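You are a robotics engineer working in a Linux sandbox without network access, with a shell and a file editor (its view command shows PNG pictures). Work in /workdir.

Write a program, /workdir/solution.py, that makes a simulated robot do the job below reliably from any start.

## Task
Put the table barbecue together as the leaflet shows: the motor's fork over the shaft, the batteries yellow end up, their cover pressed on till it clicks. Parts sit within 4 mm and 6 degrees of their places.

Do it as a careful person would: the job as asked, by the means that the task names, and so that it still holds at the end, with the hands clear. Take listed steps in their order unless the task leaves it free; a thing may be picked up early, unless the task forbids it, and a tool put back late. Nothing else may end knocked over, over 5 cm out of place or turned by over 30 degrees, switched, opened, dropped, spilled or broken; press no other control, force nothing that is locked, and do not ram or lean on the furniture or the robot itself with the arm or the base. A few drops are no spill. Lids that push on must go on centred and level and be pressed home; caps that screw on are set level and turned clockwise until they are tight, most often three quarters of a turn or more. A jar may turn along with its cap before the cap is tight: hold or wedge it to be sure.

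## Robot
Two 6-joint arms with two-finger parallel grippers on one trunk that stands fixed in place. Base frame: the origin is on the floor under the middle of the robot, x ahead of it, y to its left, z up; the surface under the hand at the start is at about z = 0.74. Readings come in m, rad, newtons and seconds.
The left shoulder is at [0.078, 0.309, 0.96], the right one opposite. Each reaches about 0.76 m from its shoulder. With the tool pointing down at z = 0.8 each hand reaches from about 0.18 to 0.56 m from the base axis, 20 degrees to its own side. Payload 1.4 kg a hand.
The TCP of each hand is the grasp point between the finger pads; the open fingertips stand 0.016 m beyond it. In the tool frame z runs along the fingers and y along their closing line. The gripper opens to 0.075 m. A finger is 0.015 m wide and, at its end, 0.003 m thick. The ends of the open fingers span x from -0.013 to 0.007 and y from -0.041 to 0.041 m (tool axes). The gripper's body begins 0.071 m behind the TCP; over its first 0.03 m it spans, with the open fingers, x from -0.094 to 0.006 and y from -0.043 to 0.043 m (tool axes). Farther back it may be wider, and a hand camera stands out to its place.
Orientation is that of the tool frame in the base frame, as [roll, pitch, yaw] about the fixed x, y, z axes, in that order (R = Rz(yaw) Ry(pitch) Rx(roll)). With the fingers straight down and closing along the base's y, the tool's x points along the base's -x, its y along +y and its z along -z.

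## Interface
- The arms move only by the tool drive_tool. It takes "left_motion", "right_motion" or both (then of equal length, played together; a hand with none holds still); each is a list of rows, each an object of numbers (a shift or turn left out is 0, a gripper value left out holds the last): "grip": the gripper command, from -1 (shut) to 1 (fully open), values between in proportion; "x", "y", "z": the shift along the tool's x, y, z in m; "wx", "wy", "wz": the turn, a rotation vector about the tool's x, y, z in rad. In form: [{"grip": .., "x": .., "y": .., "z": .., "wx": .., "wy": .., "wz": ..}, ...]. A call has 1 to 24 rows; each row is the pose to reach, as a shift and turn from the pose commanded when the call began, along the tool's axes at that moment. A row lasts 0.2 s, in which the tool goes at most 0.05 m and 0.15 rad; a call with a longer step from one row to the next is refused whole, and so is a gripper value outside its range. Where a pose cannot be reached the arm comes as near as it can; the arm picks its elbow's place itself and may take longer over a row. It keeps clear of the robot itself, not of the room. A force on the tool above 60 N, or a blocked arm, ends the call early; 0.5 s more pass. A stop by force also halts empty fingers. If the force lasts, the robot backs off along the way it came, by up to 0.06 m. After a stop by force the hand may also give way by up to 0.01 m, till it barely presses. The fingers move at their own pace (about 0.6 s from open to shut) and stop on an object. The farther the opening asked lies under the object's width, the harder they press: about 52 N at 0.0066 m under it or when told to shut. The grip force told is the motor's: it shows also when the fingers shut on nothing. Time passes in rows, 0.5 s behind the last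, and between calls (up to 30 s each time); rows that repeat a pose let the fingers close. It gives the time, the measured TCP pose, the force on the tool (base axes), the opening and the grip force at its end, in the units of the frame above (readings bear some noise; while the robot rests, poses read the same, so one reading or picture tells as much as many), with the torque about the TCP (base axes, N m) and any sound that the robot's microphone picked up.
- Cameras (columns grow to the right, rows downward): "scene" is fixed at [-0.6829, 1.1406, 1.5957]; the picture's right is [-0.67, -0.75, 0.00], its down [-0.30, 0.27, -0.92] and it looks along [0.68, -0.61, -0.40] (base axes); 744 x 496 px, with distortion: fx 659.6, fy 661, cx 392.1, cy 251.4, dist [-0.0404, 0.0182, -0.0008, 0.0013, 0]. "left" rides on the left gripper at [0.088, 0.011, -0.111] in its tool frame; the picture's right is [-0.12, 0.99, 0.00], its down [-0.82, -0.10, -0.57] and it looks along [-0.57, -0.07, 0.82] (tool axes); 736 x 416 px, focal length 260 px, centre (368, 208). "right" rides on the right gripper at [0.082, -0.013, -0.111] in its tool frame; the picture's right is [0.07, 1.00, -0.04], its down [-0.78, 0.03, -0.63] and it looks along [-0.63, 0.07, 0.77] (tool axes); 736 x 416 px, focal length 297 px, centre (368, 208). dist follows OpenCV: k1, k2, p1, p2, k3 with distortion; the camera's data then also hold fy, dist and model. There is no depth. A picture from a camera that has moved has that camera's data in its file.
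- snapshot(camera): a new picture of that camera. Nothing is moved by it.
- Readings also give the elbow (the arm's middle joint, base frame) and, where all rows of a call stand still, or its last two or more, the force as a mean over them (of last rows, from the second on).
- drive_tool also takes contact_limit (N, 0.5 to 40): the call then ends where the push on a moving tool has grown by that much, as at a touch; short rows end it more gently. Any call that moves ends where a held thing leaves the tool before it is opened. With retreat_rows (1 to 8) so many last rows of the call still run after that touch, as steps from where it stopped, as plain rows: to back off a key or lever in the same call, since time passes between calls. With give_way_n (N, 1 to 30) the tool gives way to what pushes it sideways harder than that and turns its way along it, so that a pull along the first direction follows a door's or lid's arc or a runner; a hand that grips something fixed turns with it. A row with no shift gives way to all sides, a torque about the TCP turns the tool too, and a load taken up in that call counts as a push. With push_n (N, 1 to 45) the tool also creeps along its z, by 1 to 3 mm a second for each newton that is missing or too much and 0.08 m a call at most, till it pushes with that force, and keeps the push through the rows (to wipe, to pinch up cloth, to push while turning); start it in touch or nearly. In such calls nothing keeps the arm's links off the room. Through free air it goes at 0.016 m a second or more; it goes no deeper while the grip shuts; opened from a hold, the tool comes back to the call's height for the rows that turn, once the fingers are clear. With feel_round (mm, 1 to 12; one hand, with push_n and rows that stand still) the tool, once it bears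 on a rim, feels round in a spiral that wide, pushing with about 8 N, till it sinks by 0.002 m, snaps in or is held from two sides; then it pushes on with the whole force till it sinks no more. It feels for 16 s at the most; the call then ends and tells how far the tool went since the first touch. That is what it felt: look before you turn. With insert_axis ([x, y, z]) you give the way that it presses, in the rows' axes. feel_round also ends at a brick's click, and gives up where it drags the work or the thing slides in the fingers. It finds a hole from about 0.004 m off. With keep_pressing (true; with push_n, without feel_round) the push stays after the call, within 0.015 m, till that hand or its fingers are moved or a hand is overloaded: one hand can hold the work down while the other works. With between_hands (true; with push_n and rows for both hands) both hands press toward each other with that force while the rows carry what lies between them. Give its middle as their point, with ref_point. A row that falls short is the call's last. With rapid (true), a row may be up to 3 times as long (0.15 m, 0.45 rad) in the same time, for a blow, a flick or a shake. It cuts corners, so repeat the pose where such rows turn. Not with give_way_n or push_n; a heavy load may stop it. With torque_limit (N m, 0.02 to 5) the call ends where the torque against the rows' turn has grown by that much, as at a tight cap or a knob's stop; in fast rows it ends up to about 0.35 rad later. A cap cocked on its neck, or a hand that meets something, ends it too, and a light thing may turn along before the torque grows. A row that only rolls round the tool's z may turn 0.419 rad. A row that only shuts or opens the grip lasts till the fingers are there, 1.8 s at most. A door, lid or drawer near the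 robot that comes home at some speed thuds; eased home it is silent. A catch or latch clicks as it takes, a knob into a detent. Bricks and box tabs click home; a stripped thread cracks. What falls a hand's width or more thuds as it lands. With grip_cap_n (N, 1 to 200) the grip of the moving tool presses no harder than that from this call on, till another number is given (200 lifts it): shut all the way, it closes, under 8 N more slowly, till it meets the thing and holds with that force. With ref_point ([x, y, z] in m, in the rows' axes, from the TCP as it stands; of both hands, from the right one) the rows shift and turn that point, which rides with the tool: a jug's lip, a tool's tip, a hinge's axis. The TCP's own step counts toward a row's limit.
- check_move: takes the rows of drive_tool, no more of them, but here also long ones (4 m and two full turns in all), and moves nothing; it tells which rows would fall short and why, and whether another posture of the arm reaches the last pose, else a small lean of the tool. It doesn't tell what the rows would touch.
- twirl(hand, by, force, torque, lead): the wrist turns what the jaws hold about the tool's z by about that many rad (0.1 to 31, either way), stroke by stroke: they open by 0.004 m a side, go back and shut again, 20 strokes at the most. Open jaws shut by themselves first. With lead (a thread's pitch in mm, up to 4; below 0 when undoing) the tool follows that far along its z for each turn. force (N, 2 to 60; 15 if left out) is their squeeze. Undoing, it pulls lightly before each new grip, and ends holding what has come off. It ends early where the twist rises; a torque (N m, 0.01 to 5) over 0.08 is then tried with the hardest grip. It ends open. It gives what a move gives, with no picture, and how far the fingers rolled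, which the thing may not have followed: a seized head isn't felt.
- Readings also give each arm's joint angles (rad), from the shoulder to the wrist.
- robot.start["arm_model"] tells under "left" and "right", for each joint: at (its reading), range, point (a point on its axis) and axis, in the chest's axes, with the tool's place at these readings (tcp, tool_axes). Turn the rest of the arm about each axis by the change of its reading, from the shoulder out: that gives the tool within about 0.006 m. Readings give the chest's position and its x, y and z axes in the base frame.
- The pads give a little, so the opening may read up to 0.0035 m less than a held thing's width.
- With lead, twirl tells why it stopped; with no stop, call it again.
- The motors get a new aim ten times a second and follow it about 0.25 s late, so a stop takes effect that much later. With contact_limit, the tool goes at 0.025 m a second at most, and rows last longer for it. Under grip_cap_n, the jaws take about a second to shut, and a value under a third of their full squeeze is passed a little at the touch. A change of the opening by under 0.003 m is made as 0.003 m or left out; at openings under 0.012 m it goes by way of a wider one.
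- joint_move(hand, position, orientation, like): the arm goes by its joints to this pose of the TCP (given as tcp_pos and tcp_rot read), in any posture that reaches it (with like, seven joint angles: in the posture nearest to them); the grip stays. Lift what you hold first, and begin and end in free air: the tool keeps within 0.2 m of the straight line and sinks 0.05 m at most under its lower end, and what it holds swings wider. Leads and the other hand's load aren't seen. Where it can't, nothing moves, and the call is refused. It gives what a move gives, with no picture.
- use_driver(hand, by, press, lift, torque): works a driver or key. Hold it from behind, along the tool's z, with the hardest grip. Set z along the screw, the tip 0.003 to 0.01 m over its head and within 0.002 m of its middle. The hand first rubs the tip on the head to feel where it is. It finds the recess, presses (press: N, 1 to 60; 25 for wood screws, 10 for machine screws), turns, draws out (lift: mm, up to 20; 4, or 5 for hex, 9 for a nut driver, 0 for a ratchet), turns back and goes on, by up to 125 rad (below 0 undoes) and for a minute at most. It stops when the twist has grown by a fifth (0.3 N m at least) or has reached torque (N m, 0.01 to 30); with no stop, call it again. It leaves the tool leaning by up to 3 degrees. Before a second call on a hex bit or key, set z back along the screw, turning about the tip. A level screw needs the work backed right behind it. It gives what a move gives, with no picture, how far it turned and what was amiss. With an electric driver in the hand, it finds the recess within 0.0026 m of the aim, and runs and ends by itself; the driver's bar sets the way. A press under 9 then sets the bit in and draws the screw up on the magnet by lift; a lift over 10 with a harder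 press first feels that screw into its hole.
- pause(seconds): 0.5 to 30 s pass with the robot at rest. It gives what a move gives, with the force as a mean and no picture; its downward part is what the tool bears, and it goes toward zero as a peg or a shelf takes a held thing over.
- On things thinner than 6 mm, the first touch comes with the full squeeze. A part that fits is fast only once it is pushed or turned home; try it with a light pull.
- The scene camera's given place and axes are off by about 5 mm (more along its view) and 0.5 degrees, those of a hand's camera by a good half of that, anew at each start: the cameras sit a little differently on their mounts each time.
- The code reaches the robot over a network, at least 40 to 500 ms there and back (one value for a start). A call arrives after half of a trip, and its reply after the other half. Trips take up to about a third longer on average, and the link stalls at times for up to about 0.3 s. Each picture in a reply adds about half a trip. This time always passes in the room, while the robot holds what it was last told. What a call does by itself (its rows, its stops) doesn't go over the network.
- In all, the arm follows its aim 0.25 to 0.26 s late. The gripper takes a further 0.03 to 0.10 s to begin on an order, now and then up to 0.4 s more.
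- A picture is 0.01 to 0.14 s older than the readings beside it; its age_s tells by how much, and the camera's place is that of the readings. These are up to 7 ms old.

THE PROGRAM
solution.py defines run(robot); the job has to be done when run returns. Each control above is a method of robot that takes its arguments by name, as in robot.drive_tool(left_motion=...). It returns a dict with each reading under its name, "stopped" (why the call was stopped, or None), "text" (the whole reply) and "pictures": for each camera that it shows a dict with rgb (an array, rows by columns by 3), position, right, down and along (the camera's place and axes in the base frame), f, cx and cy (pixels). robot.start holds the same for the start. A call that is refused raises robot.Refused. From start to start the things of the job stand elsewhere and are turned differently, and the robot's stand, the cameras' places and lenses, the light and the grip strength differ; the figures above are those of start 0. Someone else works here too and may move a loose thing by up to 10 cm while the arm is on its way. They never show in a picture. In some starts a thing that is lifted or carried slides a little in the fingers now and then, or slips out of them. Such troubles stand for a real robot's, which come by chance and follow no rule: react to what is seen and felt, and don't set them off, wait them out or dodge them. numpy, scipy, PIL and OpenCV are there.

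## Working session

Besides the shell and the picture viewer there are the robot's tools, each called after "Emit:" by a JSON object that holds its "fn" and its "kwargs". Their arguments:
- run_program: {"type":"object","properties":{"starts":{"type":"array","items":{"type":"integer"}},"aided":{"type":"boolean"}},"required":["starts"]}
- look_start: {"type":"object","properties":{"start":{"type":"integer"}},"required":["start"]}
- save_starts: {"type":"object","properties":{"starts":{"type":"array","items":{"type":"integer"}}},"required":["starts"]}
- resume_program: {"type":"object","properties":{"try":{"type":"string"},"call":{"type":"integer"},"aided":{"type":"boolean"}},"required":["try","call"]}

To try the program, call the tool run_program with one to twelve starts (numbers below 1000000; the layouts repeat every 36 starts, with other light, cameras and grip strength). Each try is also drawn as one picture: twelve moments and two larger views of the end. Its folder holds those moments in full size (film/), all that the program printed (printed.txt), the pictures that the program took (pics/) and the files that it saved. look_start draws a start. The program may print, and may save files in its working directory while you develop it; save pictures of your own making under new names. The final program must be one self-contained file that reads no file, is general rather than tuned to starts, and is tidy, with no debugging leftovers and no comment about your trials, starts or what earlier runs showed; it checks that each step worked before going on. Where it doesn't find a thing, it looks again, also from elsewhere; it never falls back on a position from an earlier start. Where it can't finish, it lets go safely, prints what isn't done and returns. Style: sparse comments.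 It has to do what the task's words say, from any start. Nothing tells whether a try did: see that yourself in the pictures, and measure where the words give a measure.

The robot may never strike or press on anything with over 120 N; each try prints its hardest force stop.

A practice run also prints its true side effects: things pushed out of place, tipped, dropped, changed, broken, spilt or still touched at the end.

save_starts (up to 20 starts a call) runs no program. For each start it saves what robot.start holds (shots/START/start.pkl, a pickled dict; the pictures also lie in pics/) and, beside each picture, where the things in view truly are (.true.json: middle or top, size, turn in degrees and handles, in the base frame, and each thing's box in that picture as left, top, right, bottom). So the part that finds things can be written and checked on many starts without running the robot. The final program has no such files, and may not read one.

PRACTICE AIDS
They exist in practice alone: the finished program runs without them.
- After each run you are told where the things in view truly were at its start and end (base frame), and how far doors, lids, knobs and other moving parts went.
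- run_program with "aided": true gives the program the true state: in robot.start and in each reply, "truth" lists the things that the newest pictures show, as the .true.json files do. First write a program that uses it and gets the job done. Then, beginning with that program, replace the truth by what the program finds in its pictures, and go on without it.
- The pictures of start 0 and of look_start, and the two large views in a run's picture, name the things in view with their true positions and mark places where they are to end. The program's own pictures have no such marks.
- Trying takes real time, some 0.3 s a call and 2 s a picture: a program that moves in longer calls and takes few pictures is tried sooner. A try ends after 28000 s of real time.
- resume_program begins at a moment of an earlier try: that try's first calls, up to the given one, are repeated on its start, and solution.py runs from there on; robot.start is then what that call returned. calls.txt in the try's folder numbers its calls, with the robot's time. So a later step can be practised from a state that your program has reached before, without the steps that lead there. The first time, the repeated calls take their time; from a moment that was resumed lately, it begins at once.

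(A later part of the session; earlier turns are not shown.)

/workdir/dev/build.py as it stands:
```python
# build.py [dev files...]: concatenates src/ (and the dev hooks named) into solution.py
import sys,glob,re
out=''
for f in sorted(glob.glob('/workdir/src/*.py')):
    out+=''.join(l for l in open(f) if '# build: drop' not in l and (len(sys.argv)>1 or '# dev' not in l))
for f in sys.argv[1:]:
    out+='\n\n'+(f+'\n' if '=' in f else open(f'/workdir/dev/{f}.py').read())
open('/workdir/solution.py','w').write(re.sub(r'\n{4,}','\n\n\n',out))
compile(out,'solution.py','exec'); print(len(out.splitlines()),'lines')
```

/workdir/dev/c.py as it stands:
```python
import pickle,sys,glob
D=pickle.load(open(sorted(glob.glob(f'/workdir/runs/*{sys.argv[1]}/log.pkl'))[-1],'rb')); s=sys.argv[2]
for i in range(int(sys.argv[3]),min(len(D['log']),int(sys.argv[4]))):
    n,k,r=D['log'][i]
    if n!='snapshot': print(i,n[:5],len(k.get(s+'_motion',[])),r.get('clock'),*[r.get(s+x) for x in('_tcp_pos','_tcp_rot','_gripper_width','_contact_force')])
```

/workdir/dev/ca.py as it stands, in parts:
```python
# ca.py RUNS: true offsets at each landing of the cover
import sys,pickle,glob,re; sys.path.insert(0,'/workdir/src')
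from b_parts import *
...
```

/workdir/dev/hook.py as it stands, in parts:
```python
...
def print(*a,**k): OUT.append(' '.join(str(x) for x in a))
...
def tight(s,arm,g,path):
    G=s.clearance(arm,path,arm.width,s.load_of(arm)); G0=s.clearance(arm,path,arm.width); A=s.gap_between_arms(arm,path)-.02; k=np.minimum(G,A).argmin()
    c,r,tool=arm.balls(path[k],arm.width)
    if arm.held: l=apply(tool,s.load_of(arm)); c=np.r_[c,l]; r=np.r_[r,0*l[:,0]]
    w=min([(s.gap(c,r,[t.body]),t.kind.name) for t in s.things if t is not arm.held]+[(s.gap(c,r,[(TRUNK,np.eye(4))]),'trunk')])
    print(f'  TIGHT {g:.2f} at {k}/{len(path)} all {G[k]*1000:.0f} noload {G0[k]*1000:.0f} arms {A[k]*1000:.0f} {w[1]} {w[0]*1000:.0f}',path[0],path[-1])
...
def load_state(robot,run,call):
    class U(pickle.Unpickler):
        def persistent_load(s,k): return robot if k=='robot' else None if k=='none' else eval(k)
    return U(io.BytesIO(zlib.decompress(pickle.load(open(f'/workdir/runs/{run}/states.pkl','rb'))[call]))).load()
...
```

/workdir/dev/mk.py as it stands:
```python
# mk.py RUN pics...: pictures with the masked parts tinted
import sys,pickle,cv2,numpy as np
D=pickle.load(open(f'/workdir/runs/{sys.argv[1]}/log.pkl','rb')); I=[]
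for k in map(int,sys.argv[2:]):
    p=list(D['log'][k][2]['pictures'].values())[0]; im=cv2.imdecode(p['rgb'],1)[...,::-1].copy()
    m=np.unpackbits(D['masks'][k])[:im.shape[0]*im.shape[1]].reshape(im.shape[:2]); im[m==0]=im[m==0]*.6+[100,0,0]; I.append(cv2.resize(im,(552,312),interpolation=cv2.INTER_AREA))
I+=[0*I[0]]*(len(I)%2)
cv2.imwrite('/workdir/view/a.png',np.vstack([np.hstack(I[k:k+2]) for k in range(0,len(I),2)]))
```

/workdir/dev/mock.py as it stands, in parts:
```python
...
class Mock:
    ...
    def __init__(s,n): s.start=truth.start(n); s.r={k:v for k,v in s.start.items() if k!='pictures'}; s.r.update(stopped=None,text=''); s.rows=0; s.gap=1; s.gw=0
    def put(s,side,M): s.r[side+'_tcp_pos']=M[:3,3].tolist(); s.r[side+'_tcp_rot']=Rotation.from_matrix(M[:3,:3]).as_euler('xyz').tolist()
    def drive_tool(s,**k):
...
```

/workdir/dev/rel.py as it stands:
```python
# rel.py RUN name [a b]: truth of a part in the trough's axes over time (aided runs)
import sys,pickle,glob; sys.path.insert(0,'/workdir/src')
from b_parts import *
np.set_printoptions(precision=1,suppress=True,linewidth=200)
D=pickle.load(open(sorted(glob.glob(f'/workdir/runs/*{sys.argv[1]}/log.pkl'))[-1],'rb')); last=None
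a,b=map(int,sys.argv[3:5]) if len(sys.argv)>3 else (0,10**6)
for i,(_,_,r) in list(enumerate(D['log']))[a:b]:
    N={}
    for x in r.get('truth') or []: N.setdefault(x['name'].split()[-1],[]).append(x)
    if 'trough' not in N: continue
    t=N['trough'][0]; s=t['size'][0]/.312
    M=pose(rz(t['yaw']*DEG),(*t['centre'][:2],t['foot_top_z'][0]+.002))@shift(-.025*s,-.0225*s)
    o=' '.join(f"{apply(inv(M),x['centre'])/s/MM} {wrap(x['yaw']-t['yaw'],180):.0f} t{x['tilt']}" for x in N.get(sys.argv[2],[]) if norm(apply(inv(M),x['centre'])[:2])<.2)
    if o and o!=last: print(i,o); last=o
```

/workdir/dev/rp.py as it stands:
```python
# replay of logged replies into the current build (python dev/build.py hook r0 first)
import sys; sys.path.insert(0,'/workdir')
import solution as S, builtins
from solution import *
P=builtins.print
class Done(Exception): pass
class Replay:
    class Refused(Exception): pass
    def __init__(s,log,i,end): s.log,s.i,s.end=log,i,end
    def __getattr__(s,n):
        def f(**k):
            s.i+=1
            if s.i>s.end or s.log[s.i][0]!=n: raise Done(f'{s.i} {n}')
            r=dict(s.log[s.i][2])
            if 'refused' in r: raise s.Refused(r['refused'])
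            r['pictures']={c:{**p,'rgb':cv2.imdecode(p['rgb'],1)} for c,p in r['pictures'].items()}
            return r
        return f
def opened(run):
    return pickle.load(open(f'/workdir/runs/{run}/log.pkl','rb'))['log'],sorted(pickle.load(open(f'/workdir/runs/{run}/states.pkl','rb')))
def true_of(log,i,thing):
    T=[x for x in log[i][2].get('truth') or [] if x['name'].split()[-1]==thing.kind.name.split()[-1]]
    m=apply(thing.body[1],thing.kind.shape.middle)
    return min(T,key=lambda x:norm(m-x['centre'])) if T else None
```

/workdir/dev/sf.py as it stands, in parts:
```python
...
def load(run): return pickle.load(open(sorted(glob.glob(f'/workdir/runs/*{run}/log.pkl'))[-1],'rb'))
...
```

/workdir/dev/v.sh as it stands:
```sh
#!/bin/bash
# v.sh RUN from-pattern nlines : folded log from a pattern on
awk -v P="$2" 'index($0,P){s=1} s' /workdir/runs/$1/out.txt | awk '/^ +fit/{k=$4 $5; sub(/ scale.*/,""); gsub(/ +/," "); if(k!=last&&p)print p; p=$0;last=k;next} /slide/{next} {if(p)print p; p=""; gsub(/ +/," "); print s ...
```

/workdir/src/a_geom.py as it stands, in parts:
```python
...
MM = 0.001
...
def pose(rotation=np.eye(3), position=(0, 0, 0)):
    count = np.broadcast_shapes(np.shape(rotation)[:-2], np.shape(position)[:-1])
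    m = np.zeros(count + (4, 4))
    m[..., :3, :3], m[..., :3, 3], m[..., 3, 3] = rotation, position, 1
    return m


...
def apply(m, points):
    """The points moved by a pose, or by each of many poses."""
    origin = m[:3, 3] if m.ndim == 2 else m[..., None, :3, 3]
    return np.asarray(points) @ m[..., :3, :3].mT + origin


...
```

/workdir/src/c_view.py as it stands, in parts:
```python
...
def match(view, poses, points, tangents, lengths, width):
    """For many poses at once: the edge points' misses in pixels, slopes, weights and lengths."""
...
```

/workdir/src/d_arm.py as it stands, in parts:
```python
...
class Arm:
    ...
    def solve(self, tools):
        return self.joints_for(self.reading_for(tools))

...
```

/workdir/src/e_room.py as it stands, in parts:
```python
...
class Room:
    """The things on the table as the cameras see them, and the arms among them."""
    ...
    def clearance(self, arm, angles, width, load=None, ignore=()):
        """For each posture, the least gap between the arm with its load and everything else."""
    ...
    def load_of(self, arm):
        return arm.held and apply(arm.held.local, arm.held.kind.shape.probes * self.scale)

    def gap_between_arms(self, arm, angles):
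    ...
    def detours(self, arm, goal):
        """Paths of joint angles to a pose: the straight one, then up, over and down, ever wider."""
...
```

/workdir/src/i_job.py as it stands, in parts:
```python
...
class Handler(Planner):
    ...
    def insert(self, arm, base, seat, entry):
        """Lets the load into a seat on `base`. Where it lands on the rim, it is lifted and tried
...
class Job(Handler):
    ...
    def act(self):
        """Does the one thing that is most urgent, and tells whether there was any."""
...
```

```bash
cd /workdir && W=170 X='down' dev/v.sh 034_start157 "NOTE grate:r28" 60; python dev/c.py 034_start157 left 200 225
```

```text
NOTE grate:r28@40 163
 fit 1324 pic 164 grate 0.57/3237 d [1.3 2.3 0.8 0. 0.5 0. ]
 fit 1326 pic 167 grate 0.56/3826 d [ 0.1 -0.1 -0. -0.1 0.2 0. ]
 width 0.0432 miss [ 0.45 -1.21 -0.29 -0.06 0.11 -0.08]
 offset [-1.12 -0.9 -0.27 0.09 -0.14 0.07]
 fit 1327 pic 170 grate 0.58/4497 d [-1.5 0.1 0.6 -0. 0. 0.1]
 fit 1365 pic 172 grate 0.57/4501 d [-0.1 0. 0.1 -0. -0.1 -0. ]
STATE 173
NOTE [the right arm finds no free way #174] 174
STATE 173
NOTE back 174
 fit 1403 pic 176 grate 0.57/4501 d [-0. 0. 0. -0. 0. -0.]
 fit 1405 pic 185 grate 0.58/2962 d [-0.7 0.7 0.3 0. 0.2 0.2]
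STATE 185
 cost 1.7 1.0
 fit 1407 pic 188 trough 0.68/1504 d [-2.2 0.8 -0.8 0.2 -0.3 -1.2]
NOTE grate:l7@47 189
 fit 1409 pic 190 grate 0.51/1649 d [ 0.8 0. -0. 0. -0.2 -0.9]
 fit 1411 pic 193 grate 0.58/2257 d [-1.5 -0.3 -0.1 -0. -0. -0.5]
 width 0.0117 miss [-1.02 0.09 -0.2 0.12 0.32 -0.4 ]
 offset [-0.23 4. -0.84 -1.28 -0.17 0.14]
 fit 1412 pic 196 grate 0.40/2857 d [-1.4 0.8 -0.3 0.2 -1. 0.2]
 fit 1471 pic 198 grate 0.38/2858 d [-0.2 -0.4 -0.2 -0.1 -0.1 0.1]
STATE 199
 TIGHT -0.44 at 1/21 all 6 noload 16 arms 368 trough 6 [-0.68 0.47 0.43 -1.57 -0.62 -0.7 ] [-0.37 0.6 -0.23 -1.02 -0.64 -0.71]
 fit 1475 pic 202 trough 0.08/1165 d [ 0.2 -0.9 0.8 -0.1 -0.1 -0.1]
NOTE [the trough is not where it should be #203] 203
STATE 202
 find trough [623.1 76.86 744.67] [0.66 0.51 0.48 0.37 0.43 0.35 0.42 0.34] [0.11]
NOTE found[109 40 -1 0 0 -3] 214
 fit 1476 pic 209 trough 0.51/3019 d [-0.2 -0.1 0.1 -0.1 0.2 0. ]
 fit 1477 pic 211 trough 0.55/2153 d [-1.5 1.1 0.5 -0.1 0. 0.2]
 fit 1478 pic 213 trough 0.52/1616 d [-0.5 0.6 -1. -0. 0.1 0.2]
STATE 213
 fit 1480 pic 217 trough 0.43/485 d [11.6 -1.3 1. -0. -0.2 -0.5]
 fit 1540 pic 217 grate 0.41/2539 d [ 0.4 -4.5 9.7 0.1 2. 0.7]
 over [-0. -0.] [ 3.96 -1.02 62.53 6.54 -5.54 0.49] miss [ -6.55 -1.11 -13.97 0.08 3.13 0.31] [-1.6 -0.2 -6.1]
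 fit 1542 pic 219 trough 0.65/946 d [-2.2 -2.8 2.1 -0.1 -0.3 0.6]
 fit 1599 pic 219 grate 0.23/2556 d [-0.2 1. -0.3 1.8 1.1 0.5]
NOTE slid1 220
 fit 1601 pic 219 grate 0.42/2834 d [ 0.1 -1.4 3.6 -1.6 1.4 0.2]
 over [-0. -0.] [ 3.96 9.21 72.25 6.13 -3.78 -0.64] miss [ 3.92 0.43 1.24 -0.01 -1.52 -0.57] [11.4 -1.1 -7.4]
 over [-0. -0.] [ 3.05 4.99 66.07 4.95 -3.12 -0.32] miss [ 0.79 -0.16 -0.55 0.25 -0.24 -0.27] [ 5.3 -0.8 -6.9]
 !! 222 drive_tool {'left hand out of reach, approached as far as the arm can': 'row 2 (row 2: the arm is stretched; short by 0.004 m and 0.07 rad)'}
NOTE [the left arm was stopped #223] 223
STATE 222
NOTE back 223
NOTE [the left arm finds no free way #223] 223
STATE 222
NOTE back 223
NOTE [the left arm finds no free way #223] 223
STATE 222
NOTE [the left arm finds no free way #223] 223
STATE 222
NOTE [the left arm finds no free way #223] 223
STATE 222
NOTE [the left arm finds no free way #223] 223
STATE 222
NOTE [the left arm finds no free way #223] 223
STATE 222
200 drive 13 396.1 [0.4964, 0.0396, 0.9332] [-3.004, 0.827, 1.944] 0.0117 [-8.8, -1.6, -6.9]
201 joint 0 397.2 [0.4967, 0.04, 0.9335] [-3.002, 0.826, 1.946] 0.0117 [-9.3, -2.3, -6.8]
203 drive 5 400.0 [0.4959, 0.049, 0.9615] [-3.005, 0.775, 1.96] 0.0117 [-9.5, 2.7, -8.7]
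204 joint 0 401.0 [0.4952, 0.0491, 0.9613] [-3.004, 0.773, 1.962] 0.0117 [2.7, -1.0, -6.5]
205 drive 24 406.7 [0.3626, 0.4652, 1.0423] [-3.087, 0.302, -2.758] 0.0117 [5.2, 2.6, -3.2]
206 drive 5 408.5 [0.2953, 0.5042, 1.0412] [3.128, 0.252, -2.456] 0.0117 [-2.6, -1.7, -9.6]
207 drive 0 412.8 [0.2952, 0.5043, 1.0412] [3.128, 0.252, -2.456] 0.0117 [0.6, -0.3, -8.6]
208 drive 0 414.2 [0.2953, 0.5042, 1.0412] [3.128, 0.252, -2.456] 0.0117 [0.8, -0.1, -7.2]
210 drive 0 416.8 [0.2953, 0.5042, 1.0412] [3.128, 0.252, -2.456] 0.0117 [-0.4, 0.1, -7.4]
212 drive 0 419.4 [0.2953, 0.5042, 1.0412] [3.128, 0.252, -2.456] 0.0117 [0.3, -1.0, -6.8]
214 drive 24 428.4 [0.5815, 0.2557, 1.1239] [3.112, 0.99, 2.265] 0.0117 [-3.6, 0.5, -8.9]
215 drive 10 431.3 [0.6282, 0.0961, 0.9399] [2.985, 0.866, 1.726] 0.0117 [-8.4, 4.1, 0.2]
216 joint 0 432.3 [0.628, 0.0959, 0.9401] [2.985, 0.867, 1.724] 0.0117 [3.0, 0.9, 2.3]
218 drive 6 436.4 [0.6383, 0.0835, 0.9273] [2.846, 0.946, 1.573] 0.0117 [-1.6, -0.2, -6.1]
220 drive 3 440.0 [0.6447, 0.0825, 0.9376] [2.827, 0.894, 1.551] 0.0117 [11.4, -1.1, -7.4]
221 drive 3 441.4 [0.6417, 0.0818, 0.9314] [2.864, 0.889, 1.585] 0.0117 [5.3, -0.8, -6.9]
222 drive 3 442.6 [0.6413, 0.0812, 0.9338] [2.873, 0.883, 1.59] 0.0117 [-3.0, 0.8, -5.9]
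223 drive 0 476.9 [0.6423, 0.0814, 0.9342] [2.869, 0.883, 1.589] 0.0117 [-3.9, 0.7, -5.9]
```

```bash
cd /workdir && cat > /tmp/rt.py <<'EOF'
import sys; sys.path.insert(0,'/workdir/dev')
from rp import *
run,a=sys.argv[1],int(sys.argv[2]); log,st=opened(run); R=Replay(log,a,a); job=load_state(R,run,a)
arm=[x for x in job.arms if x.held][0]
if len(sys.argv)>3: job.errands=[partial(job.put,step=int(sys.argv[3]))]
def route(self,arm,goal):
    res=[]
    for path in self.detours(arm,goal):
        gaps=np.minimum(self.clearance(arm,path,arm.width,self.load_of(arm)),self.gap_between_arms(arm,path)-0.02)
        gone=np.r_[0,np.cumsum(norm(np.diff(path,axis=0),axis=1))]
        wanted=np.minimum(np.minimum(gaps[0]+0.02*gone,0.02),gaps[-1]+0.02*(gone[-1]-gone))-0.002
        share=((gaps+0.003)/(wanted.clip(0)+0.003))[gaps<wanted].min(initial=1); res.append((share,gaps,path))
    P(len(res),'paths; goal spare',arm.solve(goal))
    for sh,g,p in sorted(res,key=lambda r:-r[0])[:2]:
        P(round(sh,2),(g*1000).round().astype(int)); self.tight(arm,sh,p); P(OUT[-1])
    raise Done('ok')
Room.route=route
try: job.act()
except Done as e: P(e)
EOF
python /tmp/rt.py 034_start157 173 0; python /tmp/rt.py 034_start157 222
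```

```text
152 paths; goal spare (array([ 0.69,  0.76, -0.5 , -0.92, -0.27, -0.36]), np.float64(0.30620074081451826))
0.15 [15  3  0  0  4  8  9 12 16 20 22 20 17 20 25 26 25 24 23 24 25 25 27 27 27 26 25 27 25 26 25 25 25 25 27 26 26 29 26 31 25 30 34 39 40 40 28 34 39 39 37 29 34 33 31 28 26 25 25 26 25 25 25 25 25 26
 43 35 26 27 25 28 25 20]
  TIGHT 0.15 at 2/74 all -0 noload 44 arms 310 trough -0 [ 0.89  0.43  0.46 -1.38 -0.54 -0.8 ] [ 0.69  0.76 -0.5  -0.92 -0.27 -0.36]
0.11 [15  3 -1  0  0  2 12 22 26 26 25 31 29 26 27 28 35 28 28 29 33 31 25 28 28 27 27 25 27 28 26 25 25 25 26 27 26 28 25 27 26 26 31 26 25 30 26 25 31 29 37 32 43 32 43 30 41 52 34 44 54 31 25 25 26 15
 13 27 27 28 25 20]
  TIGHT 0.11 at 2/72 all -1 noload 29 arms 318 trough -1 [ 0.89  0.43  0.46 -1.38 -0.54 -0.8 ] [ 0.69  0.76 -0.5  -0.92 -0.27 -0.36]
ok
156 paths; goal spare (array([-0.87,  0.63,  0.19, -1.45,  0.57,  0.68]), np.float64(0.9666155390335058))
-17.76 [   6    3    0    0   -1   -1   -1   -7  -14  -10  -10  -14  -14  -19  -25  -32  -39  -46  -53  -60  -67  -74  -80  -87  -93  -99 -105 -111 -116 -122 -127 -132 -136 -141 -145 -149 -153 -157 -160
 -163 -166 -169 -171 -173 -175 -177 -178 -179 -180 -180 -180 -180 -179 -178 -177 -175 -173 -171 -168 -165 -161 -157 -153 -148 -143 -137 -131 -124 -117 -110 -102  -93  -84  -75  -65  -54  -46  -37
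  -42  -48  -54  -60  -65  -67  -65  -59  -55  -52  -49  -46  -42  -38  -36  -34  -31  -29  -26  -23  -25  -27  -28  -29  -31  -33  -35  -37  -38  -38  -38  -41  -44  -46  -46  -45  -46  -45  -45
  -46  -53  -56  -49  -39  -33  -36]
  TIGHT -17.76 at 50/124 all -180 noload -118 arms 23 battery -180 [-0.23  1.17 -1.2  -0.6  -0.72 -0.96] [-0.87  0.63  0.19 -1.45  0.57  0.68]
-18.4 [  6   3   0   0  -1  -1  -1 -11 -21 -30 -37 -42 -50 -62 -71 -71 -81 -86 -82 -73 -63 -63 -59 -53 -52 -49 -47 -49 -49 -47 -46 -47 -47 -46 -45 -43 -41 -39 -36 -34 -32 -30 -28 -26 -25 -23 -21 -20 -20
 -21 -22 -23 -23 -26 -29 -35 -40 -45 -49 -51 -52 -49 -45 -50 -53 -57 -58 -50 -48 -39 -33 -36]
  TIGHT -18.40 at 17/72 all 2 noload 25 arms -86 battery 2 [-0.23  1.17 -1.2  -0.6  -0.72 -0.96] [-0.87  0.63  0.19 -1.45  0.57  0.68]
ok
```

```bash
cd /workdir && cat > dev/sl.py <<'EOF'
# sl.py RUNGLOB: for each slide note, the true slide since the grasp
import sys,pickle,glob,re; sys.path.insert(0,'/workdir/src')
from b_parts import *
for f in sorted(glob.glob(f'/workdir/runs/{sys.argv[1]}/out.txt')):
    run=f.split('/')[3]; notes=[l.split() for l in open(f) if l.startswith('NOTE')]
    log=pickle.load(open(f.replace('out.txt','log.pkl'),'rb'))['log']
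    takes=[(n[1],int(n[-1])) for n in notes if re.match(r'\w+:[lr]\d+@',n[1])]+[('',len(log))]
    for (n,a),(_,b) in zip(takes,takes[1:]):
        name,side=n.split(':')[0],{'l':'left','r':'right'}[n.split(':')[1][0]]
        g=[i for i in range(a,b) if log[i][0]=='drive_tool' and log[i][1].get(side+'_motion',[{}])[0].get('grip')==-1]
        if not g: continue
        def rel(i):
            r=log[i][2]
            if side+'_tcp_pos' not in r: return None
            T=pose(Rotation.from_euler('xyz',r[side+'_tcp_rot']).as_matrix(),r[side+'_tcp_pos'])
            c=[x['centre'] for x in r.get('truth') or [] if x['name'].split()[-1]==name]
            return (T,min(apply(inv(T),c),key=lambda p:norm(p*[.3,1,1]))) if c else None
        r0=rel(g[0]); o=[]
        if r0 is None: continue
        for i in range(g[0]+1,b):
            k=log[i][1].get(side+'_motion',[{}])[0]
            if 'grip' in k: break
            r=rel(i) if log[i][0]=='drive_tool' else None
            if r is not None: o.append((i,-(r0[0][:3,:3]@(r[1]-r0[1]))[2]/MM))
        ev=[(m[1],int(m[-1])) for m in notes if a<int(m[-1])<=b and m[1].startswith(('slid','swivel'))]
        s=[x for _,x in o[:5]]
        if ev or s and np.median(s)>3: print(run[-3:],n,'true',np.round(s).astype(int),[(e,i,round(min(o,key=lambda x:abs(x[0]-i+1.6))[1])) for e,i in ev],'x',sum(m[1]=='x' and a<int(m[-1])<=b for m in notes))
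EOF
python dev/sl.py '03[24]*'
```

```text
144 grate:r18@47 true [1 1 2 2 2] [('slid5', 80, 1)] x 1
144 rest:r38@30 true [1 1 3 3 3] [] x 0
144 rest:r38@30 true [2 5 4 4 5] [] x 0
144 cover:r17@40 true [1 1 1 8 9] [('slid2', 346, 9)] x 1
144 spit:l5@30 true [1 0 3 4 3] [] x 0
144 spit:l6@40 true [1 4 5 6 4] [] x 0
144 spit:l7@47 true [1 1 5 6 4] [] x 0
145 rest:r37@20 true [2 5 4 4 4] [] x 0
145 rest:r36@10 true [2 5 6 5 6] [] x 2
146 grate:r18@47 true [2 2 2 2 3] [('slid6', 75, 1)] x 1
146 rest:r39@40 true [0 0 6 6 7] [] x 0
146 shaft:r81@20 true [1 4 3 4 3] [] x 0
146 motor:r15@20 true [16 22 20 18 18] [('swivel15', 221, 20)] x 1
146 spit:l2@0 true [ 22 178  40] [] x 0
147 grate:r17@40 true [1 1 5 5 6] [] x 0
147 rest:r40@47 true [ 1  1 12 13 12] [('slid6', 161, 13)] x 0
147 shaft:r80@10 true [1 4 4 4 4] [] x 0
147 motor:r16@30 true [0 7 8 7 8] [] x 0
147 battery:r206@52 true [ 2  1 -4 -3 -4] [('slid4', 274, -3)] x 0
147 spit:l6@40 true [0 5 6 6 6] [] x 0
147 spit:l8@52 true [0 1 8 8 8] [] x 2
148 grate:r9@56 true [1 0 6 5 4] [('slid12', 50, 5), ('slid2', 52, 4), ('swivel24', 71, 4), ('slid1', 71, 4), ('swivel24', 83, 2), ('swivel25', 136, 4), ('slid1', 136, 4), ('swivel8', 139, 1), ('slid2', 139, 1)] x 7
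148 motor:l14@10 true [16 17 19 19 19] [('swivel28', 349, 19)] x 4
148 cover:r19@52 true [1 5 6 7 7] [] x 0
150 rest:r37@20 true [1 2 3 2 2] [('slid3', 175, 7)] x 2
150 rest:r39@40 true [1 1 3 3 4] [] x 0
150 shaft:r80@10 true [1 1 5 4 4] [] x 0
150 battery:r93@30 true [  0   1 -10 -11 -11] [('slid0', 368, -11)] x 0
150 spit:l2@0 true [1 4 3 4 4] [] x 0
150 spit:l2@0 true [1 2 4 4 4] [] x 0
150 spit:l3@10 true [2 1 4 4 3] [] x 0
152 rest:r39@40 true [0 3 3 3 2] [('slid3', 184, 3)] x 0
153 rest:r37@20 true [20 20 23 22 23] [('slid19', 188, 20)] x 0
154 grate:l12@-15 true [ 1  1  5 10 10] [('slid10', 92, 19)] x 2
154 rest:r37@20 true [ 0  9  8 10  8] [('slid4', 228, 9)] x 0
154 shaft:r81@20 true [1 3 5 4 4] [] x 0
154 battery:r187@-30 true [ 0 -1 -2 -1 -2] [('slid-4', 356, -2)] x 2
155 grate:r27@30 true [0 1 2 1 1] [('slid1', 69, 1), ('slid5', 80, 4)] x 0
155 spit:l5@30 true [  1 167 128] [] x 0
155 spit:l5@30 true [0 1 1 0 0] [('slid-3', 548, 1)] x 0
156 rest:r38@30 true [ 28  35 157 139] [('slid21', 177, 28)] x 0
156 rest:r38@30 true [1 4 4 4 4] [] x 0
156 motor:r13@0 true [0 3 6 6 6] [] x 0
156 spit:l5@30 true [0 5 5 5 4] [('slid-3', 535, 0)] x 2
156 spit:l6@40 true [0 1 6 6 6] [] x 0
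157 grate:l5@30 true [2 1 1 2 3] [('slid-3', 68, 1), ('slid-3', 70, 2)] x 16
157 grate:l7@47 true [ 2  2 -1 -1 -6] [('slid1', 220, 4)] x 0
158 rest:r36@10 true [1 1 2 2 2] [('slid7', 150, 1), ('slid10', 166, 1)] x 0
159 rest:r37@20 true [0 5 4 4 3] [] x 0
159 spit:l2@0 true [1 8 8 8 8] [] x 0
159 spit:l2@0 true [1 1 6 9 9] [] x 0
159 spit:l3@10 true [1 6 7 7 6] [] x 0
159 spit:l4@20 true [1 4 4 3 4] [] x 0
160 grate:r14@10 true [ 67 110 111] [] x 0
160 rest:r37@20 true [22 22 25 25 24] [('slid13', 186, 22), ('slid2', 190, 25), ('slid-8', 213, 24), ('slid-4', 275, 25), ('slid1', 504, 26)] x 48
```

```bash
cd /workdir && W=110 X='fit' dev/v.sh 034_start159 "NOTE motor:r35" 60 | grep -v "^ over.* 1[0-9]\.[0-9]* .*zzz" | awk '/over/{o=$0;next} /down/{d=$0;next} {if(o)print o; if(d)print d; o="";d=""; print}' ; python dev/rel.py 034_start159 motor 240 310 | tr -s ' ' | tr '\n' ';' | cut -c1-1900; echo;  python dev/rel.py 034_start159 shaft 235 310 | tr -s ' ' | tr '\n' ';' | cut -c1-500
```

```text
NOTE motor:r35@0 252
 twins motor [436.49 373.04]
 twins motor [488.61 424.82]
 width 0.0351 miss [ 0.91 -0.13 0.49 0.03 0.17 -0.25]
 offset [ 0.53 -0.16 0.04 0. -0.24 -0.36]
STATE 261
 over [-0. -0.] [-0.45 -0.18 15.72 -0.05 0.19 0.17] miss [ 0.22 0.14 -0.13 0.07 -0.18 0.17] [ 0.1 0.2 -0.4]
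 down 7 [-0.2 -0.89 2.96 -0.03 -0.36 0.11] [0.1 1.8 9. ]
NOTE x 273
 over [ 0.8 -0. ] [ 0.71 0.62 15.04 0.33 -0.15 -0.19] miss [ 0.26 -0.23 -0.8 -0.35 0.12 -0.18] [-1. -0.5 -1.7]
 down 7 [ 0.94 -0.16 3.09 -0.34 0.07 -0.3 ] [-0.8 0.7 9.7]
NOTE x 278
 over [ 0.4 -0.8] [ 0.89 -1.54 17.08 -0.02 -0.3 -0.08] miss [-0.19 0.67 1.2 -0. 0.31 -0.07] [ 0.6 -0.5 0.5]
 down 7 [-0.02 -1.2 3.2 -0.26 0.04 -0.19] [0.2 1.4 9.8]
NOTE x 284
 over [-0.8 0.8] [-0.9 0.81 16.14 0.05 0.23 -0.18] miss [-0.16 0.03 0.28 -0.04 -0.23 -0.18] [-0.2 -0.1 -0.8]
 down 7 [-0.69 -0.54 3.39 -0.15 -0.24 -0.13] [1. 1.4 9.5]
NOTE x 289
 over [ 0.8 -0.4] [ 0.57 0.34 15.97 0.1 0.1 -0.11] miss [ 0.16 -0.62 0.11 -0.09 -0.1 -0.1 ] [-0.8 0. -0.4]
 down 7 [ 0.31 -0.72 3.41 -0.37 -0.19 0.01] [0.2 1.6 9.5]
NOTE x 295
 over [-0.4 -1.2] [-0.55 -1.32 16.34 -0.08 -0.02 -0.11] miss [ 0.17 0.03 0.47 0.07 0.03 -0.11] [ 0.9 0.1 -0.2]
 down 7 [-0.38 -1.36 3.28 -0.23 0.12 0. ] [-0.5 1.4 11.2]
NOTE x 300
 over [ 1.2 -0.4] [ 1.14 -0.11 15.46 -0. -0.12 -0.02] miss [ 0.21 -0.29 -0.4 -0.01 0.12 -0.02] [ 2.1 1.8 -1. ]
 down 7 [ 0.45 -1. 3.7 -0.23 -0.01 0.04] [ 1.1 2.3 11.2]
NOTE x 306
 over [-1.6 -0.4] [-0.99 -0.17 15.72 -0.06 -0.23 -0.25] miss [-0.32 -0.35 -0.14 0.04 0.24 -0.25] [0.3 1.3 0. ]
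 down 0 [-1.52 -0.49 1.56 -0.06 0.54 -0.02] [1. 2.4 7. ]
 lowered [ 0.2 -0. 2.2 0.1 -0.5 0.1]
 end motor [True] [-0.1 -0.4 0.6 -0.1 -0. -0. ]
STATE 318
 end grate [True, True] [ 0. -0.1 0.2 0. 0.1 -0.3]
 end spit rest [True, True] [ 0.7 -0.1 -0.1 0.2 0. -0.1]
 end spit rest [True, True] [-0.6 -0.9 -0.2 -0.5 -0.1 -0.1]
 end worm shaft [True, True] [ 1.8 -0.5 -0. 0. 0. -0.3]
 end motor [None, True] [-0.2 -0.6 0.2 0.3 -0.1 -0.2]
STATE 323
 cost 0.0 0.0
NOTE battery:r79@0 324
 twins battery [42.03 0. ]
263 [153.3 96.6 167.7] 0 t1;264 [154.4 97.5 165.8] 0 t1;265 [154.4 97.5 137.5] 0 t1;267 [153.3 95.6 127.7] 0 t0;269 [153.3 95.6 122.8] 0 t0;270 [152.3 95.7 118.9] 0 t0;271 [153.3 96.6 115. ] 0 t0;272 [153.3 96.6 114.1] 0 t1;273 [153.3 96.6 125.8] 0 t1;274 [154.4 97.5 122.8] 0 t1;275 [153.3 96.6 118. ] 0 t0;276 [153.3 95.6 114.1] 0 t0;278 [153.3 95.6 126.8] 0 t1;280 [153.2 94.7 122.8] 0 t0;281 [154.2 94.6 119.9] 0 t0;282 [154.2 95.6 115. ] 0 t0;283 [154.2 95.6 114.1] 0 t0;284 [153.3 95.6 126.8] 0 t0;285 [152.3 95.7 123.8] 0 t0;286 [152.4 96.7 118.9] 0 t0;287 [153.3 96.6 115. ] 0 t0;288 [153.3 96.6 114.1] 0 t0;289 [152.4 96.7 125.8] 0 t0;291 [153.4 97.6 121.9] 0 t0;292 [153.3 96.6 118.9] 0 t0;293 [153.3 96.6 114.1] 0 t0;294 [153.3 96.6 114.1] 0 t1;295 [153.3 96.6 126.8] 0 t1;296 [152.3 95.7 122.8] 0 t1;297 [152.2 94.7 118.9] 0 t0;298 [153.3 95.6 114.1] 0 t0;300 [152.3 95.7 126.8] 0 t0;302 [153.3 95.6 121.9] 0 t0;303 [153.3 95.6 118. ] 0 t0;304 [153.3 95.6 114.1] 0 t0;305 [153.3 95.6 114.1] 0 t1;306 [153.3 95.6 125.8] 0 t0;307 [152.3 95.7 122.8] 0 t0;308 [151.3 95.8 118. ] 0 t0;309 [153.3 95.6 113.1] 0 t0;

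235 [ 4.9 99.2 123.8] 1 t15;236 [ 6.8 98.1 121.9] 1 t15;237 [ 6.7 96.1 118. ] 0 t15;238 [ 8.6 96. 117. ] 0 t16;241 [ 4.7 95.3 117. ] 0 t16;244 [ 3.7 95.3 117. ] 1 t16;245 [ 2.7 95.4 116. ] 0 t16;288 [ 2.7 95.4 116. ] 0 t15;289 [ 2.7 95.4 116. ] 0 t16;305 [ 2.7 95.4 116. ] 0 t15;306 [ 2.7 95.4 116. ] 0 t16;307 [ 1.8 95.5 111.1] 0 t10;308 [ 1.8 95.5 111.1] 0 t9;
```

```bash
cd /workdir && W=110 dev/v.sh 034_start159 "NOTE shaft:r79" 62 | awk '/over/{o=$0;next} /down/{d=$0;next} {if(o)print o; if(d)print d; o="";d=""; print}' ; python dev/rel.py 034_start159 shaft 212 252 | tr -s ' ' | tr '\n' ';' | cut -c1-1200; grep -o "pic 25[01] .*shaft.*" runs/034_start159/out.txt | cut -c1-80; python dev/mk.py 034_start159 211 217 246 251
```

```text
NOTE shaft:r79@0 205
 fit 1583 pic 206 cradle of the shaft 0.70/755 d [ 1.2 2.8 -0.4 0.1 -0. 0.4]
 fit 1585 pic 206 worm shaft 0.54/524 d [-0. 0.2 0. -0. 0.1 -0.3]
 fit 1587 pic 209 cradle of the shaft 0.75/664 d [ 0.4 0.3 -0.4 0.1 -0. 0.1]
 fit 1589 pic 209 worm shaft 0.52/575 d [-0.2 0. -0. 0. -0. 0.1]
 width 0.0129 miss [-1.84 0.09 0.51 0.08 0.29 0.05]
 offset [-1.79 -0.09 0.46 0.08 -0.23 0.02]
 fit 1590 pic 212 worm shaft 0.42/354 d [ 0. 0.2 0.1 0. -0. -0. ]
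 fit 1626 pic 214 worm shaft 0.54/355 d [ 0. 0.2 0.2 0. 0.1 -0. ]
STATE 215
 fit 1628 pic 219 trough 0.50/2721 d [ 0.8 -1.5 0.3 -0.2 -0.1 0.1]
 fit 1664 pic 219 worm shaft 0.41/350 d [ 0. -0.3 -0.2 0. -0.4 0. ]
 over [-0. -0.] [ 0.34 -0.21 22.4 0.04 -0. -0.08] miss [-0.37 0.21 -0.93 -0.04 -0. -0.08] [-0.9 -0.8 -1.2]
 fit 1666 pic 221 trough 0.50/2744 d [ 0.5 -0.8 0.1 -0.1 -0.1 -0. ]
 fit 1702 pic 221 worm shaft 0.36/354 d [ 0. -0.2 -0.2 0. -0. -0. ]
 over [-0. -0.] [-0.68 0.39 14.39 0.01 0.02 -0.11] miss [ 0.69 -0.32 0.05 -0. -0.02 -0.11] [-0.8 0.9 -1.5]
 down 5 [-1.15 1.34 3.12 0.28 0.42 -0.23] [-0.9 0.9 -0.6]
NOTE x 226
 over [ 0.67 -0.4 ] [ 0.75 -0.6 14.96 -0.2 -0.09 0.12] miss [-0.08 0.17 0.61 0.19 0.11 0.12] [ 0.2 -0.7 -1.4]
 down 1 [-3.8 0.41 3.86 0.08 0.97 -0.51] [2.5 1. 5.6]
NOTE x 232
 fit 1704 pic 233 trough 0.50/2756 d [-0. -0.4 0.5 -0.1 -0.1 0.1]
 fit 1740 pic 233 worm shaft 0.36/354 d [ 0. -0.1 -0.2 0. -0.2 -0.1]
 over [1.33 0.8 ] [ 1.82 1.59 13.44 0.25 -0.06 0.15] miss [-0.42 -0.78 -0.88 -0.25 0.04 0.15] [ 3.7 2.1 -1.2]
 down 0 [-3.54 1.56 4.12 0.36 0.59 -0.66] [-0.5 -0.2 5.7]
 fit 1742 pic 240 trough 0.48/2850 d [ 0.3 -0.9 -1.6 -0.2 -0. 0.1]
 fit 1757 pic 240 worm shaft 0.41/354 d [ 0. -0.2 -0.4 0. -0.4 0.1]
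 lowered [ 5. -0.9 5.3 -0.5 -0.4 -0.6]
NOTE c 241
 down 2 [-0.97 1.43 3.19 0.29 0.27 -0.42] [4.9 2. 7.1]
 fit 1759 pic 243 trough 0.47/2802 d [ 0.2 -0.4 -0.4 -0.1 -0. 0.1]
 fit 1795 pic 243 worm shaft 0.39/354 d [ 0. -0. -0.3 0. -0.3 -0.1]
 centred [ 1.01 -1.37 5.54 -0. -0.12 -0.41]
NOTE c 244
 down 2 [-0.23 1.16 3.11 0.33 0.1 -0.45] [ 0.6 -0.4 4.6]
 fit 1797 pic 246 trough 0.47/2795 d [ 0.5 -0.6 -0.4 -0. -0.1 -0.1]
 fit 1812 pic 246 worm shaft 0.42/354 d [ 0. -0.1 -0.3 0. -0.8 -0. ]
 centred [-0.06 -1.06 5.45 -0. 0.47 -0.42]
 fit 1814 pic 251 trough 0.45/3536 d [-0.4 0.7 0.6 0.1 0.2 -0.1]
 fit 1819 pic 251 worm shaft 0.53/525 d [-0.6 1.4 -0. -0. 0. -0.5]
 end worm shaft [True] [ 0.4 -1.8 -0. -0. -0. -0.4]
STATE 251
 cost 0.4 0.0
NOTE motor:r35@0 252
 fit 1823 pic 253 motor 0.77/724 d [ 0. 0. 0.2 -0.2 -0.1 0. ]
 twins motor [436.49 373.04]
 fit 1827 pic 256 motor 0.78/807 d [ 0. 0.2 -0.1 -0.2 -0.2 0. ]
 twins motor [488.61 424.82]
 width 0.0351 miss [ 0.91 -0.13 0.49 0.03 0.17 -0.25]
 offset [ 0.53 -0.16 0.04 0. -0.24 -0.36]
 fit 1828 pic 259 motor 0.74/780 d [ 0.2 -0. -0.7 -0.1 -0.2 0.4]
 fit 1866 pic 261 motor 0.75/780 d [ 0. 0. -0. 0. -0. 0.1]
STATE 261
216 [ 1.8 95.5 189.2] 1 t15;217 [ 2.8 96.4 188.2] 1 t15;218 [ 3.8 96.3 140.4] 1 t15;220 [ 3.8 96.3 132.6] 1 t15;222 [ 2.8 96.4 128.7] 1 t15;223 [ 2.9 97.4 124.8] 1 t15;224 [ 3.8 96.3 120.9] 0 t15;225 [ 4.7 95.3 119.9] 0 t15;226 [ 2.8 96.4 132.6] 1 t15;227 [ 3.8 96.3 128.7] 1 t15;228 [ 3.8 96.3 125.8] 1 t15;229 [ 3.8 96.3 120.9] 0 t15;230 [ 6.7 96.1 118. ] 0 t15;231 [ 7.7 96. 117. ] 0 t15;232 [ 2.7 95.4 130.6] 1 t15;234 [ 3.8 96.3 128.7] 1 t15;235 [ 4.9 99.2 123.8] 1 t15;236 [ 6.8 98.1 121.9] 1 t15;237 [ 6.7 96.1 118. ] 0 t15;238 [ 8.6 96. 117. ] 0 t16;241 [ 4.7 95.3 117. ] 0 t16;244 [ 3.7 95.3 117. ] 1 t16;245 [ 2.7 95.4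 116. ] 0 t16;
pic 251 worm shaft 0.54/521 d [-0.8  1.7 -1.  -0.   0.5 -0.4] scale 1.0301
pic 251 worm shaft 0.55/521 d [-0.8  2.2 -3.4  0.  -0.6 -0.6] scale 1.0301
pic 251 worm shaft 0.54/523 d [-0.7  1.4 -0.  -0.   0.1 -0.5] scale 1.0301
pic 251 worm shaft 0.54/521 d [-0.2  0.  -0.1  0.   0.   0. ] scale 1.0301
pic 251 worm shaft 0.53/525 d [-0.6  1.4 -0.  -0.   0.  -0.5] scale 1.0301Traceback (most recent call last):
  File "/workdir/dev/mk.py", line 5, in <module>
    p=list(D['log'][k][2]['pictures'].values())[0]; im=cv2.imdecode(p['rgb'],1)[...,::-1].copy()
      ~~~~~~~~~~~~~~~~~~~~~~~~~~~~~~~~~~~~~~~~~^^^
IndexError: list index out of range
```

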